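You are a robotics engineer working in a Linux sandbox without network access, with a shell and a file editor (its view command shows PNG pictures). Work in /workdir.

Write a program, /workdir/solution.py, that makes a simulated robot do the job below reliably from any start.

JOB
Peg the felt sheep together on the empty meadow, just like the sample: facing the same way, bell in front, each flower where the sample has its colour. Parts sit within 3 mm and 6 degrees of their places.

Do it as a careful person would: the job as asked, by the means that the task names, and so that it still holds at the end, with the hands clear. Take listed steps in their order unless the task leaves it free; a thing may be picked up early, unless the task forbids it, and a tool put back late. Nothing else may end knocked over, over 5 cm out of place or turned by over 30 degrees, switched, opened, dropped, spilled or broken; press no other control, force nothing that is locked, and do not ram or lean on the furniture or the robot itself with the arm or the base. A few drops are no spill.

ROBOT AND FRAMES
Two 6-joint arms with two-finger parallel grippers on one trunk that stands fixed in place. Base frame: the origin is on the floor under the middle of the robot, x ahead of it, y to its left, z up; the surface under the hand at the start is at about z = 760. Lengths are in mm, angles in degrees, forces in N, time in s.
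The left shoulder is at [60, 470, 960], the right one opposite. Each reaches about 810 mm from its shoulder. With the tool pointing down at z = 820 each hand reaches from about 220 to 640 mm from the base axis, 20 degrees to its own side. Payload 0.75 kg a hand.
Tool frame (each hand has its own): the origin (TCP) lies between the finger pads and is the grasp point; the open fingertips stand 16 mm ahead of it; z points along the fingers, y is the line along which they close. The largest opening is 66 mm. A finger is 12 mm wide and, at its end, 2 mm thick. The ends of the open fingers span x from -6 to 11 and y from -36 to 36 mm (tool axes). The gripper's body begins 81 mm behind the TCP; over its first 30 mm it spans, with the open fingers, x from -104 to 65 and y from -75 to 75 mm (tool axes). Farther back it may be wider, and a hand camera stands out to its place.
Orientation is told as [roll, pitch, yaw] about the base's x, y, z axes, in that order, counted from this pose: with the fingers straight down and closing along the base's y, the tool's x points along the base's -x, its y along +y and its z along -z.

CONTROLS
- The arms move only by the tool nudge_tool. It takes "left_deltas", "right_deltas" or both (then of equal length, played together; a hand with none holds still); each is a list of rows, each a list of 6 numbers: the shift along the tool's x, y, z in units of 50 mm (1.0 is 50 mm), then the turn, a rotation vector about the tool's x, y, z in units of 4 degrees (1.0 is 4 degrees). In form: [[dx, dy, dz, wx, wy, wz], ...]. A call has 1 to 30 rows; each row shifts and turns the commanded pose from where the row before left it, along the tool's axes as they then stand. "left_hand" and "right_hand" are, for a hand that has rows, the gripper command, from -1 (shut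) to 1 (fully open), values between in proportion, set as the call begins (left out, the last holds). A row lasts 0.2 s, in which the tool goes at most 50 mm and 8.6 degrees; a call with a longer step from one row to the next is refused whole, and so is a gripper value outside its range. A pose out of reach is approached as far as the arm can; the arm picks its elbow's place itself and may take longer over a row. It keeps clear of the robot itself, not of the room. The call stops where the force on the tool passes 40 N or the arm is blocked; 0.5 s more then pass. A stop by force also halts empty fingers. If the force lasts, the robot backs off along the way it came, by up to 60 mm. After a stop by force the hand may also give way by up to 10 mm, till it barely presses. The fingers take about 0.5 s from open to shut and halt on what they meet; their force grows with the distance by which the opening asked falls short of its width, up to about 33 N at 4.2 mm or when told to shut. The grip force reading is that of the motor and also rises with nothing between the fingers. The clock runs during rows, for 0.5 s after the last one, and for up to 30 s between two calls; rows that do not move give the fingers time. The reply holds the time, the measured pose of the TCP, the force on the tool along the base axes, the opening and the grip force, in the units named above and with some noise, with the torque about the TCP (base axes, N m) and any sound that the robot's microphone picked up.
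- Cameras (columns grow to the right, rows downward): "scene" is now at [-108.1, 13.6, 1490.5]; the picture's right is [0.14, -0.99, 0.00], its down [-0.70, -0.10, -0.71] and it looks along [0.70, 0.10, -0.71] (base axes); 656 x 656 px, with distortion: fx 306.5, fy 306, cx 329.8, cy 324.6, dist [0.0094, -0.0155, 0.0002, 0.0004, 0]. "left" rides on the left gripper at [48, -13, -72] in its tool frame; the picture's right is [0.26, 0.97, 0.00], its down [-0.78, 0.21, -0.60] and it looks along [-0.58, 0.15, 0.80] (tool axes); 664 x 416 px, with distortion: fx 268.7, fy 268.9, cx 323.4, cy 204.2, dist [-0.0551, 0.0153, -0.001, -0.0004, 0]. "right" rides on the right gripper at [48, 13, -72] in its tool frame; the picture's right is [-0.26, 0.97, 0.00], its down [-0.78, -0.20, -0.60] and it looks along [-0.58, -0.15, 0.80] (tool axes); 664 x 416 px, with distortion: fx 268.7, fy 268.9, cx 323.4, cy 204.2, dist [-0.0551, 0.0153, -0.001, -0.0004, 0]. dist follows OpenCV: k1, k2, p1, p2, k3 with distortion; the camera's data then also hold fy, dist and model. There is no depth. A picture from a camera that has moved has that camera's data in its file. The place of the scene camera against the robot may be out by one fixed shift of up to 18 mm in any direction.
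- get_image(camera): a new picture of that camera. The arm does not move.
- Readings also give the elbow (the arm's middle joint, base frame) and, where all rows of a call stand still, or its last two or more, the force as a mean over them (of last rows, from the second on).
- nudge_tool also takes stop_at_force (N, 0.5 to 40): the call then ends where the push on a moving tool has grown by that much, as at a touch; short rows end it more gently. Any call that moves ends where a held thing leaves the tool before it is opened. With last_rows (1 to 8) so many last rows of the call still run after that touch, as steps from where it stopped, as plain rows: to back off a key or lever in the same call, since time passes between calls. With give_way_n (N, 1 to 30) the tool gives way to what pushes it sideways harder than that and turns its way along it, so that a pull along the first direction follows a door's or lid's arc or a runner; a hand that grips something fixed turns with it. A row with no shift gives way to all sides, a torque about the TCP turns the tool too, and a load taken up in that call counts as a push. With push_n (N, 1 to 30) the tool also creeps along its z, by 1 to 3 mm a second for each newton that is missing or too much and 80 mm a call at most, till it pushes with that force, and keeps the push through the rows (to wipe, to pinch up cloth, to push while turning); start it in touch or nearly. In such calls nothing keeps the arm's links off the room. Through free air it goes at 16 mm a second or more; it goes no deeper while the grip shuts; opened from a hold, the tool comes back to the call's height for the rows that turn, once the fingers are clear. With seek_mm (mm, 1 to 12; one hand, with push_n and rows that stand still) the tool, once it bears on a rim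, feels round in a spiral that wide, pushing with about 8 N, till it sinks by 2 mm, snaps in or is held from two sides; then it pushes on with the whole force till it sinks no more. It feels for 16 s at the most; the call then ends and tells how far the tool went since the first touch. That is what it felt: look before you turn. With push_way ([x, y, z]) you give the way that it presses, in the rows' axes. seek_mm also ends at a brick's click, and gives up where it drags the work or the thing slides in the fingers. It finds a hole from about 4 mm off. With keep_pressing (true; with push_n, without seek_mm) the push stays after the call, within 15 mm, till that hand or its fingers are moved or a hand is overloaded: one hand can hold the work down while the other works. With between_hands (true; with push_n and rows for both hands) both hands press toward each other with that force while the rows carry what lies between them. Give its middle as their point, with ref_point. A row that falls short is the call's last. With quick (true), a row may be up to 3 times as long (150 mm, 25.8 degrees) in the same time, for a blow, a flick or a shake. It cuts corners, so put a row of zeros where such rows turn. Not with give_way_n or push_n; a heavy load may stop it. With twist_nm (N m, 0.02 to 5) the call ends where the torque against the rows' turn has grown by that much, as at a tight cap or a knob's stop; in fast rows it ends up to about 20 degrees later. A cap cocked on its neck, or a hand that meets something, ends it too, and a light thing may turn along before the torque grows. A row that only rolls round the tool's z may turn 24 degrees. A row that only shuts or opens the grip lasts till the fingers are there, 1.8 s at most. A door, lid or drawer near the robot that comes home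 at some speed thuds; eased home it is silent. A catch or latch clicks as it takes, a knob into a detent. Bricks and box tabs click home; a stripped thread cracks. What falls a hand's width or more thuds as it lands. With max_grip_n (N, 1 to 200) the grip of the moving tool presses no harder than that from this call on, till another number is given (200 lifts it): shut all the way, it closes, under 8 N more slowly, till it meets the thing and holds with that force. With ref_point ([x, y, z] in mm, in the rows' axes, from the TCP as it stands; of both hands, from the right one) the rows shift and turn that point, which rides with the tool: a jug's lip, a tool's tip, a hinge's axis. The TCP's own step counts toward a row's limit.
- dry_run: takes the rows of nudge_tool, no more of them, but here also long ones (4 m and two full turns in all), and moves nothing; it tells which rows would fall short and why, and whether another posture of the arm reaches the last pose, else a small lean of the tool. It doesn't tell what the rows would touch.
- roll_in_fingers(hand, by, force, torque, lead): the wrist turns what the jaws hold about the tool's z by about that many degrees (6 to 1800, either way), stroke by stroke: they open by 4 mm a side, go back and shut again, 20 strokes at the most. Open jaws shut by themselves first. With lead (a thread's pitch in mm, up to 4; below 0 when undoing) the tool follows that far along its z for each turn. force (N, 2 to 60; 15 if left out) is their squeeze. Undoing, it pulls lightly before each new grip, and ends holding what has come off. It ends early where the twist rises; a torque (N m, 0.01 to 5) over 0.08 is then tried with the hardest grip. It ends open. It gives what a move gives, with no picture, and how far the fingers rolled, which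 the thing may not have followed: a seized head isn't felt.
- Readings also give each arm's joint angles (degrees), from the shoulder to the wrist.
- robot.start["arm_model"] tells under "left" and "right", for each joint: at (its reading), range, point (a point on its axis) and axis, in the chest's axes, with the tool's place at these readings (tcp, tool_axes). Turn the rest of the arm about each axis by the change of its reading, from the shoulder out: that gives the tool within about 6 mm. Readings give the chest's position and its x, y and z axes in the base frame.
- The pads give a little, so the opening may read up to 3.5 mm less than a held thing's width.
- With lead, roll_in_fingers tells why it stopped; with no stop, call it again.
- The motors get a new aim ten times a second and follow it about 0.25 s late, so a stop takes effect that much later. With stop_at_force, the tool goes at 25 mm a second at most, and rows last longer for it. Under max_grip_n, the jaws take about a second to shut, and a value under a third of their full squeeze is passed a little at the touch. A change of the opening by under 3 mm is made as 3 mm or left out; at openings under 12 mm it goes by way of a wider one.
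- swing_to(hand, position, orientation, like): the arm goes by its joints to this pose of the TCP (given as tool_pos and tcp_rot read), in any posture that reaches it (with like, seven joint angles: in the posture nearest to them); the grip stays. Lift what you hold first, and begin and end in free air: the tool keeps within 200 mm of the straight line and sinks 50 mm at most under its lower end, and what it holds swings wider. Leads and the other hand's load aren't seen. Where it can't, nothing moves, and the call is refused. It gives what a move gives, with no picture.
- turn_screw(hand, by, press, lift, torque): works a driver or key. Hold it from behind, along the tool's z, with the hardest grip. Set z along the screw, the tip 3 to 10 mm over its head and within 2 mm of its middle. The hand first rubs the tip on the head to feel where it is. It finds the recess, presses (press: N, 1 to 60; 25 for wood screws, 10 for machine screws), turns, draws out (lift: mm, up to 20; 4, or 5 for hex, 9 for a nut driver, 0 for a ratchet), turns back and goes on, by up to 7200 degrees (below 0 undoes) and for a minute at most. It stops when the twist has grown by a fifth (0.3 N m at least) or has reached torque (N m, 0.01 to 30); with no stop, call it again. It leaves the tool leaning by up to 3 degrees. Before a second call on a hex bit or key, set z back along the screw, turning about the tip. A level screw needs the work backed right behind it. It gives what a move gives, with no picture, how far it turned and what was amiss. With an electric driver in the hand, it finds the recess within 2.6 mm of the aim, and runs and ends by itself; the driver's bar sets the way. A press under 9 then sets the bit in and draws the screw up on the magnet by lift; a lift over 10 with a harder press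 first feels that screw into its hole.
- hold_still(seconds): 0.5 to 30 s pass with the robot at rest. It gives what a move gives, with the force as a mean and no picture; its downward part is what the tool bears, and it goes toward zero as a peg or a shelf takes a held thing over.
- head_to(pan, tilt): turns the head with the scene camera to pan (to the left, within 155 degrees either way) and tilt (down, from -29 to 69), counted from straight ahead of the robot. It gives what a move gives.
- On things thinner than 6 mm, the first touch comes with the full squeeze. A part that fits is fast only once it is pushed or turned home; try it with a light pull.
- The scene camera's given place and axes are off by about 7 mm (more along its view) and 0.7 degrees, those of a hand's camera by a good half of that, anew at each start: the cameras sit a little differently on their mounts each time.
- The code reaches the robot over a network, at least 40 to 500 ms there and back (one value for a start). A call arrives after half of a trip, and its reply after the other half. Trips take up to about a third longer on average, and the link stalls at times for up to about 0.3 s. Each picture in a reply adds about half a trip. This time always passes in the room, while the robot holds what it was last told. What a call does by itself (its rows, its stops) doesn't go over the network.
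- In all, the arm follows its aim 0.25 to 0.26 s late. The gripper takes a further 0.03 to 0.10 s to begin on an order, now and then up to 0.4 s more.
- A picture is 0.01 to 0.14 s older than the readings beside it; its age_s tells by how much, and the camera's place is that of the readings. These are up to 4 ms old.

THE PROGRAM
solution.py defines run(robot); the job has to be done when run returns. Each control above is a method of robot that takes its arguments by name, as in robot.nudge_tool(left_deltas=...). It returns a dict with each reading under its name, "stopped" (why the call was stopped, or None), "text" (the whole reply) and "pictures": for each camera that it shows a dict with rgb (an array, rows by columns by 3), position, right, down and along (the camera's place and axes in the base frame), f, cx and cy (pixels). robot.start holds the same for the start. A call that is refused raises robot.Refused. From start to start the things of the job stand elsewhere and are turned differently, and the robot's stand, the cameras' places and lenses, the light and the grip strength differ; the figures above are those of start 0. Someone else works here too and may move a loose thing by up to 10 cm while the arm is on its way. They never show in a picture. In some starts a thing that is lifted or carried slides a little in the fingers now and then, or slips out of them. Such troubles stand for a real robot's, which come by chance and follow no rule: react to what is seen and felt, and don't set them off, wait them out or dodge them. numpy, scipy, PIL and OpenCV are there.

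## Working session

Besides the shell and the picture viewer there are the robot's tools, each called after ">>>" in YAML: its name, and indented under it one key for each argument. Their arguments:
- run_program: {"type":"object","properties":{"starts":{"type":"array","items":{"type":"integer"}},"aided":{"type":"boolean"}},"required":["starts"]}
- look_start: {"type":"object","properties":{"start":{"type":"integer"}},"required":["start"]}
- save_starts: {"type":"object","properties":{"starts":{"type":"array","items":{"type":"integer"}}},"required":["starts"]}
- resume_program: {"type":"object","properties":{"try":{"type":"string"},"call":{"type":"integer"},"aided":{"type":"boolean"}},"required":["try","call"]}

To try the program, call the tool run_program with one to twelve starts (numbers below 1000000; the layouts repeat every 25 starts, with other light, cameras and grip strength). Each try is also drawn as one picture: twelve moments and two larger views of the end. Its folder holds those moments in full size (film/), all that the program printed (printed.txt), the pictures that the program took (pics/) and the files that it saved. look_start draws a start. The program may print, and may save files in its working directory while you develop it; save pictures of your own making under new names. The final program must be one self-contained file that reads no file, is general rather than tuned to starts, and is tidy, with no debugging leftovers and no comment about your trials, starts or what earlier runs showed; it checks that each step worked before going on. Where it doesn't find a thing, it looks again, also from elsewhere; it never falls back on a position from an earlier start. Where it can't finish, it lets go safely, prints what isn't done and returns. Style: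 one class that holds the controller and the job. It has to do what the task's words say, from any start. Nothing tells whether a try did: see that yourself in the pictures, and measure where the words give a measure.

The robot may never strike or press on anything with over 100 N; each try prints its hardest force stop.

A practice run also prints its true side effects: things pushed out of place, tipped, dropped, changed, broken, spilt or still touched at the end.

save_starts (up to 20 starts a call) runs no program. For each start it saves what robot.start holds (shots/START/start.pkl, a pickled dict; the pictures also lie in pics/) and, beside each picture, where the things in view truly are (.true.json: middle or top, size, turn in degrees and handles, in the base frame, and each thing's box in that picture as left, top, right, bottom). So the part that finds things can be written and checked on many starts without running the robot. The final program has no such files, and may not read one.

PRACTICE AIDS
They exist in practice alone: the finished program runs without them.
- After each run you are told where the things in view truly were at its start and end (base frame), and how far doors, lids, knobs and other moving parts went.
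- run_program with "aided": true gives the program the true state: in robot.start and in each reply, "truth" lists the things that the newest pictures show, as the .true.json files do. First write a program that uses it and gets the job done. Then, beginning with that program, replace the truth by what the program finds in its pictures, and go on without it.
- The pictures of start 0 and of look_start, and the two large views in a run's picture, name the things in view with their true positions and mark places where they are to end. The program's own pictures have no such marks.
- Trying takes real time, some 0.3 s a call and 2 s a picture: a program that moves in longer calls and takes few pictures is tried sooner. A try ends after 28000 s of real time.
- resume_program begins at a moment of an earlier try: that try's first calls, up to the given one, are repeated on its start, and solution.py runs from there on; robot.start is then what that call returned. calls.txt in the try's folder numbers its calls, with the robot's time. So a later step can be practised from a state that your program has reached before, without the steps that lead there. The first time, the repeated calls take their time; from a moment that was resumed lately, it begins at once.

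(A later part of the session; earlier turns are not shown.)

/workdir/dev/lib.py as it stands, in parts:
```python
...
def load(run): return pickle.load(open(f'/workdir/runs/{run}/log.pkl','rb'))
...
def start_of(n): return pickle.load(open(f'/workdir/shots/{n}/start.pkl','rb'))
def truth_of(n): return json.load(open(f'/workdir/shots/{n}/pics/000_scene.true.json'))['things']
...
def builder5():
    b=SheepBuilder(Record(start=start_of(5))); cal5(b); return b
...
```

```bash
cd /workdir; for f in dev/f1.py dev/f2.py dev/f4.py dev/f5.py dev/f6.py dev/dry.py dev/s1.py dev/mont.py; do echo "## $f"; cat $f; done; python3 -c "
import json
t=json.load(open('shots/0/pics/000_scene.true.json'))
print(t.keys())
for x in t['things']: print(x)
"
```

```text
## dev/f1.py
exec(open('/workdir/dev/lib.py').read())
S=shots('006_start5')
for h in HANDS:
    M=[untwist(inv(read_pose(start_of(n),h))@given_camera(start_of(n)['pictures'][h])) for n in range(30)]
    print(h,np.mean(M,0),np.std(M,0))
def finger(p,op):
    out=[]
    for s in(1,-1):
        y=lambda v:s*(op/2+v)
        tip=[(-p['tw'],y(p['t0']),16),(p['tw'],y(p['t0']),16),(-p['tw'],y(p['tt']),16),(p['tw'],y(p['tt']),16)]
        base=[(p['a'][0],y(p['a'][1]),-16),(p['b'][0],y(p['b'][1]),-16),(p['c'][0],y(p['c'][1]),-16),(p['d'][0],y(p['d'][1]),-16)]
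        out.append(piece(tip+base,'finger'))
        b=np.array(base); up=b+(b-np.array(tip)[[0,1,2,3]])*1.2
        out.append(piece(np.r_[b+[0,0,3],up],None,like='finger'))
    return out
par=dict(tw=5,t0=0,tt=1.2,a=[-16.7,3],b=[14,3],c=[-14,16],d=[10.8,16],ml=[-10,0.5,4.6,0,0,0],mr=[-1.2,3.6,-8.5,0,0,0],ms=np.zeros((12,6)))
idx=[0,1,2,4,5,6]
views=[make_view(S[i][2],np.eye(4)) for i in idx]
def build(p):
    B=[]
    for i in idx:
        t,h,pic,r=S[i]; m=p['ml'] if h=='left' else p['mr']
        B.append((shift(*m[:3])@NOMINAL[h]@twist(np.r_[0,0,0,m[3:]]),[place(finger(p,r[h+'_gripper_width']),np.eye(4))],[]))
    return B
d,B=shape_fit(build,par,dict(tw=1,tt=1,t0=0.3,a=3,b=3,c=3,d=3,ml=[5,5,5,1,1,1],mr=[5,5,5,1,1,1]),views,searches=(14,8,4,2))
show(d,['tw','t0','tt','a','b','c','d','ml','mr'])
sheet([draw(v,b[1],zoom=1.6,size=(340,230),centre=(330,200)) for v,b in zip(views,B)],'v_a.png',3)
## dev/f2.py
exec(open('/workdir/dev/lib.py').read())
exec(open('dev/f1.py').read().split('par=dict')[0].split('for h in HANDS')[0]); exec('def finger'+open('dev/f1.py').read().split('def finger')[1].split('par=dict')[0])
def meadow(p):
    top=piece(np.r_[ring(*p['ab'],z=20,count=40),ring(*(np.array(p['ab'])+p['lip'][0]),z=20-p['lip'][1],count=40)],'grass',trust=0.2)
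    sh=[top]
    for i in(-1,1):
        for j in(-1,1): sh.append(piece(ring(p['rl'],z=20,x=p['lx']+i*p['la'],y=p['ly']+j*p['lb']),'not grass',facing=(0,0,1)))
    for x,y in p['fl']: sh.append(piece(ring(p['rf'],z=20,x=x,y=y),'not grass',facing=(0,0,1)))
    return sh
A=[(5,x) for x in [shots('005_start5')[i] for i in(0,2,7,11,12,13,14,15,16,18,19,21,26,30,31,32,33)]+[shots('004_start5')[i] for i in(1,2)]+[shots('006_start5')[i] for i in(4,5,6)]]+[(4,shots('005_start4')[i]) for i in(0,2,7,11,12,13,14,15,17,22,26,27,28,29)]
arm={h:arm_geometry(start_of(5),h) for h in HANDS}
par=dict(tw=4.93,t0=0,tt=1.64,a=[-16.57,3.16],b=[13.76,3],c=[-14,16],d=[11.25,15.8],gx=2.5,gp=0,gz=0,
  left5=[-10.9,0.1,4.6,0,0,0],right5=[-3.6,5.5,-8.7,0,0,0],left4=np.zeros(6),right4=np.zeros(6),
  qleft5=[-1.8,0,1.4,3.3,-0.6,-1],qright5=[-1.5,3.8,-4.5,3.0,3.5,1.2],qleft4=[-0.3,0.8,-0.9,-1.4,0.6,-2.2],qright4=[-1.4,3.5,-5.4,3.7,2.3,1.4],
  ab=[69,51],lip=[1,1.5],rl=5.7,rf=3.14,lx=0,ly=15.5,la=18,lb=10.5,fl=np.array([(-58.8,-9.1),(-30.4,-30.9),(5.5,-33.8),(37.8,-21.4)]))
for n in(4,5):
    t=truth_of(n)[0]; par[f'm{n}']=[t['centre'][0],t['centre'][1],t['yaw']]
par['e']=np.zeros((len(A),6))
views=[make_view(x[2],np.eye(4)) for n,x in A]
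Q=[inverse(arm[x[1]],read_pose(x[3],x[1])) for n,x in A]
def mount(p,h,n): m=p[f'{h}{n}']; return shift(*m[:3])@NOMINAL[h]@twist(np.r_[0,0,0,m[3:]])
def build(p,me=True):
    B=[];M=meadow(p);F={}
    for k,((n,(t,h,pic,r)),q) in enumerate(zip(A,Q)):
        tool=forward(arm[h],q+p[f'q{h}{n}']+p['e'][k])[2]@shift(p['gx'],0,p['gz'])@turn('y',p['gp'])
        w=r[h+'_gripper_width']
        if w not in F: F[w]=finger(p,w)
        m=p[f'm{n}']
        B.append((tool@mount(p,h,n),[place(F[w],tool)]+[place(M,shift(m[0],m[1],TABLE)@turn('z',m[2]))]*me,[]))
    return B
ms=[5,5,5,.4,.4,.4]
d,B=shape_fit(lambda p:build(p,False),par,dict(left4=ms,right4=ms),views,searches=(40,25,12,6,3));par.update(d)
sig=dict(left5=ms,right5=ms,left4=ms,right4=ms,qleft5=3,qright5=3,qleft4=3,qright4=3,m4=0.3,m5=0.3)
d,B=shape_fit(build,par,sig,views,searches=(25,15,8));par.update(d)
sig.update(gx=3,gp=2,gz=2,ab=3,lip=1,rl=1,rf=1,lx=3,ly=3,la=1,lb=1,fl=3,a=2,d=2,tw=1,tt=1)
d,B=shape_fit(build,par,sig,views,searches=(5,3));par.update(d)
show(d,sig)
sig['e']=0.05
d,B=shape_fit(build,par,sig,views,searches=(2,));par.update(d)
show(d,[k for k in sig if k!='e'])
print(d['e'].std(0))
pickle.dump(d,open('dev/f2.pkl','wb'))
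sheet([draw(views[i],B[i][1][1:],B[i][1][:1],zoom=2,size=(270,220)) for i in(0,3,8,10,22,30)],'v_a.png',3)
## dev/f4.py
exec(open('/workdir/dev/lib.py').read())
V=views_of('007_start5');S={}
for name in 'head collar body flower ear tuft leg'.split():
    for k,cam,t in pickle.load(open(f'dev/f3_{name}.pkl','rb'))[1]:
        v=V[k];v.pose=cam;l=outline(v,t,[t]+v.fingers)
        if not len(l.pixels): continue
        c=[sample(v.rgb,(l.pixels+w*l.normals)[:,None])[:,0] for w in(-2,2.5)]
        for s in set(l.stuff): S.setdefault((name,s),[]).append(np.c_[c[0],c[1]][l.stuff==s])
def feat(c): t=c.sum(1)+20; return np.c_[c.mean(1),100*(c[:,0]-c[:,1])/t,100*(c[:,1]-c[:,2])/t]
for k,x in S.items():
    x=np.concatenate(x);print(k[0],k[1],'in',np.percentile(feat(x[:,:3]),[5,50,95],axis=0).T.round().astype(int).tolist(),'out',np.percentile(feat(x[:,3:]),[5,50,95],axis=0).T.round().astype(int).tolist())
## dev/f5.py
exec(open('/workdir/dev/lib.py').read())
V=views_of('004_start5');V=[V[i] for i in(10,11,12)]
v=V[1]
g=cv2.connectedComponentsWithStats((likeness(v,'grass')>.5).astype(np.uint8));k=1+np.argmax(g[2][1:,4]);c=on_level(v,[g[3][k]],780)[0];print(c)
m=place(MEADOW[:2],np.eye(4),(10,10,1,.5,.5,8))
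fl=[place(SHAPES[col],shift(x,y,6)) for col,(x,y) in zip(COLOURS,FLOWER_HOLES)]
whole=place(MEADOW[:2]+[piece(carry(f.pose,q.points),q.stuff,trust=q.trust,like=q.like) for f in fl for q in f.shape[1:]],np.eye(4),(10,10,2,1,1,8))
r=search(v,whole,[shift(c[0],c[1],760)@turn('z',a) for a in range(-100,-20,8)],30);print([(round(x.score,2),untwist(x.pose)) for x in r[:2]])
whole.pose=r[0].pose
t=time.time();fit([V[1],V[2],V[0]],[whole],view_doubt=np.array([3,3,3,.3,.3,.3]));print(time.time()-t,untwist(whole.pose),whole.match,whole.count)
M=whole.pose
B=M@shift(8,14,45);H=B@shift(NECK-4,0,55)
parts={c:M@f.pose for c,f in zip(COLOURS,fl)}
parts.update(body=B,collar=B@shift(NECK,0,46),head=H,ear1=H@shift(*EAR_SLOT,21),ear2=H@shift(EAR_SLOT[0],-EAR_SLOT[1],21)@turn('z',180),tuft1=H@shift(CROWN,0,24),tuft2=B@shift(TAIL,0,33))
for i,(x,y) in enumerate(LEG_HOLES): parts[f'leg{i}']=M@shift(x,y,6)
T={k:place(SHAPES[k.rstrip('0123')],p,(4,1.5,4,1,1,2),780) for k,p in parts.items()}
m.pose=M;m.doubt=np.array([2,2,.5,.3,.3,2.])
t=time.time();fit([V[1],V[2],V[0]],[m]+list(T.values()),searches=(10,6,4,3,2),view_doubt=np.array([1,1,1,.2,.2,.2]));print(time.time()-t)
for k,t in T.items(): print(k,untwist(inv(m.pose)@t.pose),round(t.match,2),t.count)
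sheet([over(v,[m]+list(T.values()),carry(M,[0,0,80]),190,560) for v in V],'v_a.png',3)
print(sorted({t['tilt'] for n in range(30) for t in truth_of(n) if 'ear' in t['name']}),sorted({t['tilt'] for n in range(30) for t in truth_of(n) if 'tuft' in t['name']}))
## dev/f6.py
exec(open('/workdir/dev/lib.py').read())
b=builder5();print(b.arms['left'].range,b.arms['right'].range,b.arms['left'].crank)
V=views_of('004_start5')+[v for v in views_of('007_start5') if v.tag in('leg','flower','tuft')]
def ortho(v,c,z,w=420,h=260,yaw=0,s=2):
    u,t=np.meshgrid(np.arange(w*s)/s-w/2,np.arange(h*s)/s-h/2)
    P=np.stack([c[0]-t,c[1]-u,np.full(u.shape,z)],-1)
    px=project(v,P.reshape(-1,3)).reshape(*u.shape,2)
    im=np.clip(cv2.remap(v.rgb,px[...,0].astype('f'),px[...,1].astype('f'),cv2.INTER_CUBIC),0,255).astype(np.uint8)
    for k in range(-200,201,50):
        cv2.line(im,(int((k+w/2)*s),0),(int((k+w/2)*s),h*s),(0,255,255),1);cv2.line(im,(0,int((k+h/2)*s)),(w*s,int((k+h/2)*s)),(0,255,255),1)
    return im
sheet([ortho(V[i],(280,-50),774) for i in(9,18,-1,-2)],'v_a.png',2)
for n in range(25): print(n,[(t['name'][-4:],t['tilt'],t['centre'][2]) for t in truth_of(n) if t['tilt'] not in(0,31) or ('ear' in t['name'] and t['centre'][2]!=764)],end=' ')
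## dev/dry.py
import sys,pickle,json,numpy as np
exec(open('/workdir/solution.py').read())
class Dry:
    Refused=RuntimeError
    def __init__(s,n):
        s.start=pickle.load(open(f'/workdir/shots/{n}/start.pkl','rb')); s.start['truth']=json.load(open(f'/workdir/shots/{n}/pics/000_scene.true.json'))['things']
        s.r=dict(s.start,stopped=None); s.p={h:read_pose(s.start,h) for h in HANDS}; s.n=0;s.k=0;s.rows=0
        s.arm={h:arm_geometry(s.start,h) for h in HANDS};s.q={h:inverse(s.arm[h],s.p[h]) for h in HANDS}
    def nudge_tool(s,**kw):
        s.n+=1
        for h in HANDS:
            for row in kw.get(h+'_deltas',[]):
                d=np.array(row)*[50,50,50,4,4,4]; assert norm(d[:3])<=50 and norm(d[3:])<=8.6; s.p[h]=s.p[h]@twist(d);s.rows+=1
                c=inverse(s.arm[h],s.p[h])-JOINT_SAG;assert np.isfinite(c).all();s.q[h]=np.clip(s.q[h],c-JOINT_FRICTION,c+JOINT_FRICTION)
            P=forward(s.arm[h],s.q[h])[2];s.r[h+'_joint angles']=np.insert(s.q[h],2,0)
            if h+'_hand' in kw: s.r[h+'_gripper_width']=max(33*(1+kw[h+'_hand']),20)
            s.r[h+'_tool_pos']=P[:3,3]; s.r[h+'_tcp_rot']=Rotation.from_matrix((P@turn('y',180))[:3,:3]).as_euler('xyz',degrees=True)
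        return dict(s.r)
    def get_image(s,camera): s.k+=1; p=dict(s.start['pictures'][camera]);p['rgb']=p['rgb']*0+128; return {'pictures':{camera:p}}
import os; os.chdir('/tmp'); d=Dry(int(sys.argv[1])); run(d); print('calls',d.n,'rows',d.rows,'pics',d.k)
## dev/s1.py
exec(open('/workdir/dev/lib.py').read())
ims=[]
for n in range(25):
    p=start_of(n)['pictures']['scene'];v=make_view(p,given_camera(p));m=truth_of(n)[0]
    g=cv2.morphologyEx((likeness(v,'grass')>.4).astype(np.uint8),cv2.MORPH_CLOSE,np.ones((5,5)));k,lab,st,c=cv2.connectedComponentsWithStats(g)
    P=on_level(v,c,780);d=norm(P[:,:2]-m['centre'][:2]);ok=[i for i in range(1,k) if 120<d[i]<420 and st[i,4]>25]
    if not ok: ims.append(np.zeros((200,200,3),np.uint8));continue
    i=max(ok,key=lambda i:st[i,4]);print(n,P[i].round(),int(d[i]),m['yaw'],end='; ')
    ims.append(tile(v,P[i]+[10,0,50],300,200,f"{n} {m['yaw']}")[0])
sheet(ims,'v_a.png',7)
## dev/mont.py
import sys,pickle,numpy as np,cv2
from PIL import Image
def pics(run):
    L=pickle.load(open(f'{run}/log.pkl','rb'))
    return [(t,r) for t,r in L if t.startswith('pic')]
def sheet(ims,out,cols=2,scale=1):
    h=max(i.shape[0] for i in ims);w=max(i.shape[1] for i in ims)
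    ims=[np.pad(i,((0,h-i.shape[0]),(0,w-i.shape[1]),(0,0))) for i in ims]
    while len(ims)%cols: ims.append(np.zeros_like(ims[0]))
    im=np.vstack([np.hstack(ims[i:i+cols]) for i in range(0,len(ims),cols)])
    if scale!=1: im=cv2.resize(im,None,fx=scale,fy=scale,interpolation=cv2.INTER_CUBIC if scale>1 else cv2.INTER_AREA)
    Image.fromarray(im).save(out)
if __name__=='__main__':
    P=pics(sys.argv[1]); idx=eval(sys.argv[2]); ims=[]
    for i in idx:
        t,r=P[i]; (c,p),=r['pictures'].items()
        im=p['rgb'] if c=='scene' else p['rgb'][::-1,::-1]
        im=im.copy(); cv2.putText(im,f'{i} {t[4:]}',(5,20),0,0.6,(255,255,0),2); ims.append(im)
    sheet(ims,sys.argv[3],int(sys.argv[4]) if len(sys.argv)>4 else 2,float(sys.argv[5]) if len(sys.argv)>5 else 1)
dict_keys(['time_s', 'things'])
{'name': 'green meadow base', 'centre': [534.0, -56.0, 770.0], 'size': [150.0, 114.0, 20.0], 'yaw': 136.0, 'tilt': 0, 'foot_top_z': [760.0, 780.0], 'box': [358, 329, 403, 365]}
{'name': 'black sheep leg', 'centre': [460.0, 104.0, 792.0], 'size': [11.0, 11.0, 56.0], 'yaw': -135.0, 'tilt': 0, 'foot_top_z': [764.0, 820.0], 'box': [324, 348, 329, 361]}
{'name': 'black sheep leg', 'centre': [489.0, 76.0, 792.0], 'size': [11.0, 11.0, 56.0], 'yaw': -135.0, 'tilt': 0, 'foot_top_z': [764.0, 820.0]}
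{'name': 'black sheep leg', 'centre': [433.0, 77.0, 792.0], 'size': [11.0, 11.0, 56.0], 'yaw': -135.0, 'tilt': 0, 'foot_top_z': [764.0, 820.0], 'box': [333, 356, 337, 368]}
{'name': 'black sheep leg', 'centre': [462.0, 49.0, 792.0], 'size': [11.0, 11.0, 56.0], 'yaw': -135.0, 'tilt': 0, 'foot_top_z': [764.0, 820.0], 'box': [344, 349, 348, 362]}
{'name': 'yellow felt flower', 'centre': [347.0, -9.0, 785.0], 'size': [23.0, 23.0, 43.0], 'yaw': -135.0, 'tilt': 0, 'foot_top_z': [764.0, 807.0], 'box': [359, 386, 368, 397]}
{'name': 'pink felt flower', 'centre': [377.0, 21.0, 785.0], 'size': [23.0, 23.0, 43.0], 'yaw': -135.0, 'tilt': 0, 'foot_top_z': [764.0, 807.0], 'box': [348, 376, 358, 387]}
{'name': 'blue felt flower', 'centre': [375.0, -37.0, 785.0], 'size': [23.0, 23.0, 43.0], 'yaw': -135.0, 'tilt': 0, 'foot_top_z': [764.0, 807.0], 'box': [370, 378, 380, 389]}
{'name': 'orange felt flower', 'centre': [405.0, -8.0, 785.0], 'size': [23.0, 23.0, 43.0], 'yaw': -135.0, 'tilt': 0, 'foot_top_z': [764.0, 807.0], 'box': [359, 369, 369, 379]}
{'name': 'woolly sheep body', 'centre': [606.0, 47.0, 796.0], 'size': [90.0, 56.0, 72.0], 'yaw': 158.0, 'tilt': 0, 'foot_top_z': [760.0, 832.0], 'box': [338, 323, 359, 337]}
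{'name': 'red bell collar', 'centre': [313.0, -58.0, 764.0], 'size': [38.0, 30.0, 9.0], 'yaw': 144.0, 'tilt': 0, 'foot_top_z': [760.0, 769.0], 'box': [373, 406, 385, 418]}
{'name': 'black sheep head', 'centre': [416.0, -115.0, 777.0], 'size': [57.0, 36.0, 34.0], 'yaw': 145.0, 'tilt': 0, 'foot_top_z': [760.0, 794.0], 'box': [394, 372, 409, 388]}
{'name': 'black sheep ear', 'centre': [525.0, 167.0, 764.0], 'size': [16.0, 30.0, 20.0], 'yaw': -151.0, 'tilt': 31, 'foot_top_z': [746.0, 781.0], 'box': [305, 339, 315, 345]}
{'name': 'black sheep ear', 'centre': [590.0, 193.0, 764.0], 'size': [16.0, 30.0, 20.0], 'yaw': -115.0, 'tilt': 31, 'foot_top_z': [746.0, 781.0], 'box': [302, 324, 309, 331]}
{'name': 'cream wool tuft', 'centre': [563.0, 128.0, 774.0], 'size': [20.0, 20.0, 29.0], 'yaw': 61.0, 'tilt': 0, 'foot_top_z': [760.0, 789.0]}
{'name': 'cream wool tuft', 'centre': [498.0, -168.0, 774.0], 'size': [20.0, 20.0, 29.0], 'yaw': -28.0, 'tilt': 0, 'foot_top_z': [760.0, 789.0], 'box': [415, 353, 422, 362]}
```

View /workdir/v_layouts.png

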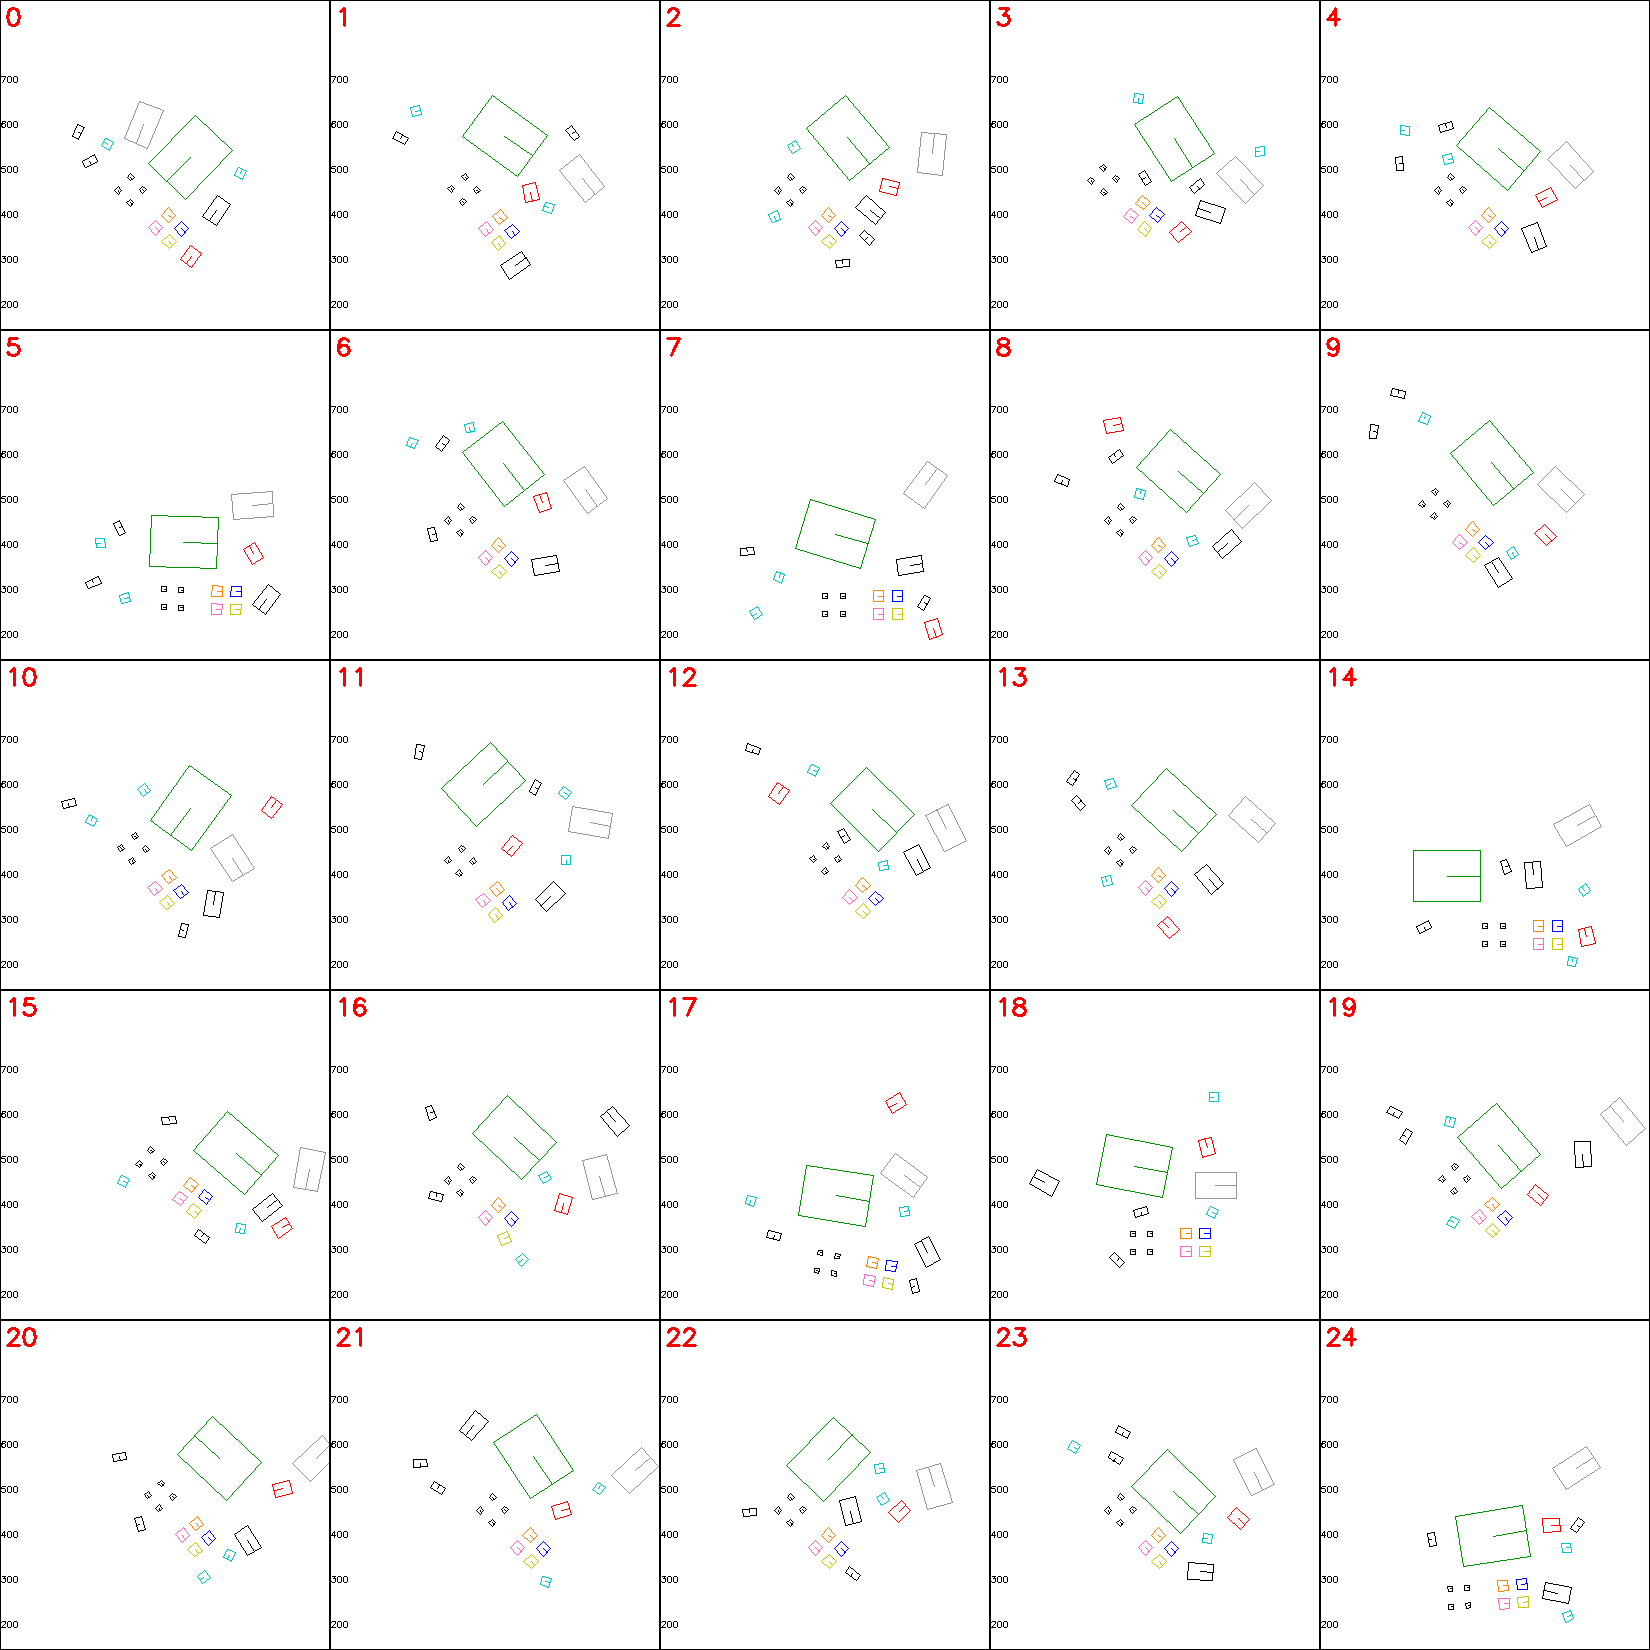

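View /workdir/shots/0/pics/000_scene.png

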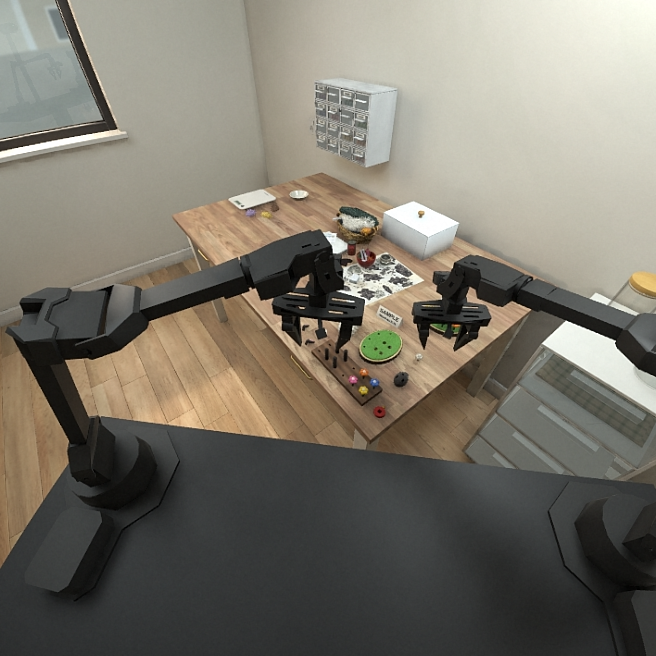

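>>> look_start:
  start: 20

```text
t: 0.0
left_tool_pos: [344.9, 72.9, 971.6]
left_tcp_rot: [1.1, 0.8, -0.2]
left_force: [-0.4, -0.5, -1.1]
left_torque: [-0.02, -0.01, 0.02]
left_gripper_width: 66.0
left_grip_force: 0.1
left_joint angles: [54.3, 28.2, 0.0, 66.5, 0.1, 86.6, 54.0]
left_elbow: [173.0, 311.9, 1195.8]
right_tool_pos: [302.7, -183.2, 1070.9]
right_tcp_rot: [-0.9, 0.8, 0.3]
right_force: [-0.6, 0.5, -0.4]
right_torque: [0.01, 0.0, 0.01]
right_gripper_width: 66.0
right_grip_force: 0.0
right_joint angles: [49.8, 4.0, 0.0, 83.1, 0.0, 94.2, 49.5]
right_elbow: [111.8, -408.9, 1254.9]
chest position: [-0.1, -0.1, 960.1]
chest axes: [[1.0, 0.0, 0.0], [0.0, 1.0, 0.0], [0.0, 0.0, 1.0]]
head pan, tilt: [-1.9, 57.0]
pictures: runs/012_start20/pics/000_scene.png, runs/012_start20/pics/000_right.png, runs/012_start20/pics/000_left.png
```

```bash
cd /workdir; cat > /tmp/a.py <<'E'
exec(open('/workdir/dev/lib.py').read())
b=builder5();a=b.arms['left'];print(a.upper,a.fore,a.tool,a.crank)
print({truth_of(n)[0]['foot_top_z'][0] for n in range(30)})
print(np.array([[*start_of(n)['left_tool_pos'],*start_of(n)['right_tool_pos'],*start_of(n)['head pan, tilt']] for n in range(12)]))
print(start_of(0).keys())
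E
python3 /tmp/a.py; ls runs/011_start5 runs/011_start5/* | head -40; du -sh runs/*; df -h /workdir | tail -1
```

```text
305.82931514163255 299.9987333306592 199.74999374217757 11.230629806862396
{760.0}
[[ 273.9   95.2 1071.   382.2 -166.7  973.3    7.8   45. ]
 [ 325.4  138.  1043.8  322.1 -144.2 1056.4   -1.3   51.1]
 [ 269.6  107.3 1071.4  302.9 -182.9 1079.    -1.8   58.3]
 [ 344.6   75.1  970.8  320.  -150.6 1028.9  -14.5   47.9]
 [ 268.7  109.4 1072.2  326.8 -133.5 1058.3    3.5   61.7]
 [ 389.2  148.   971.5  316.2 -158.9 1072.2   -7.6   46.4]
 [ 271.   102.9 1076.8  385.2 -159.5  971.5    1.6   58.6]
 [ 337.   104.6  971.5  318.8 -152.2 1061.3  -13.    58.1]
 [ 259.6  129.1 1076.3  274.9  -87.5 1086.6    7.2   51.5]
 [ 330.8  125.7 1053.8  334.1 -110.8 1016.9    5.3   54.6]
 [ 340.    96.7 1040.3  303.  -183.5 1093.5    6.2   53.4]
 [ 265.1  116.3 1080.2  304.7 -179.4 1079.1   -0.4   58.3]]
dict_keys(['stopped', 'text', 't', 'left_tool_pos', 'left_tcp_rot', 'left_force', 'left_torque', 'left_gripper_width', 'left_grip_force', 'left_joint angles', 'left_elbow', 'right_tool_pos', 'right_tcp_rot', 'right_force', 'right_torque', 'right_gripper_width', 'right_grip_force', 'right_joint angles', 'right_elbow', 'chest position', 'chest axes', 'head pan, tilt', 'pictures', 'arm_model'])
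runs/011_start5/calls.txt
runs/011_start5/extra.pkl
runs/011_start5/film.png
runs/011_start5/log.pkl
runs/011_start5/printed.txt
runs/011_start5/solution.py

runs/011_start5:
calls.txt
extra.pkl
film
film.png
log.pkl
pics
printed.txt
solution.py

runs/011_start5/film:
00_0s.png
01_25s.png
02_58s.png
03_88s.png
04_116s.png
05_152s.png
06_198s.png
07_253s.png
08_316s.png
09_394s.png
10_496s.png
11_606s.png

runs/011_start5/pics:
000_left.json
000_left.png
000_right.json
000_right.png
000_scene.json
000_scene.png
004_right.json
004_right.png
1.4M	runs/002_start1
29M	runs/004_start5
42M	runs/005_start4
46M	runs/005_start5
22M	runs/006_start5
71M	runs/007_start5
5.1M	runs/008_start5
4.9M	runs/009_start5
71M	runs/010_start5
117M	runs/011_start5
1.4M	runs/012_start20
/dev/vda        252G  2.0G   80G   3% /
```

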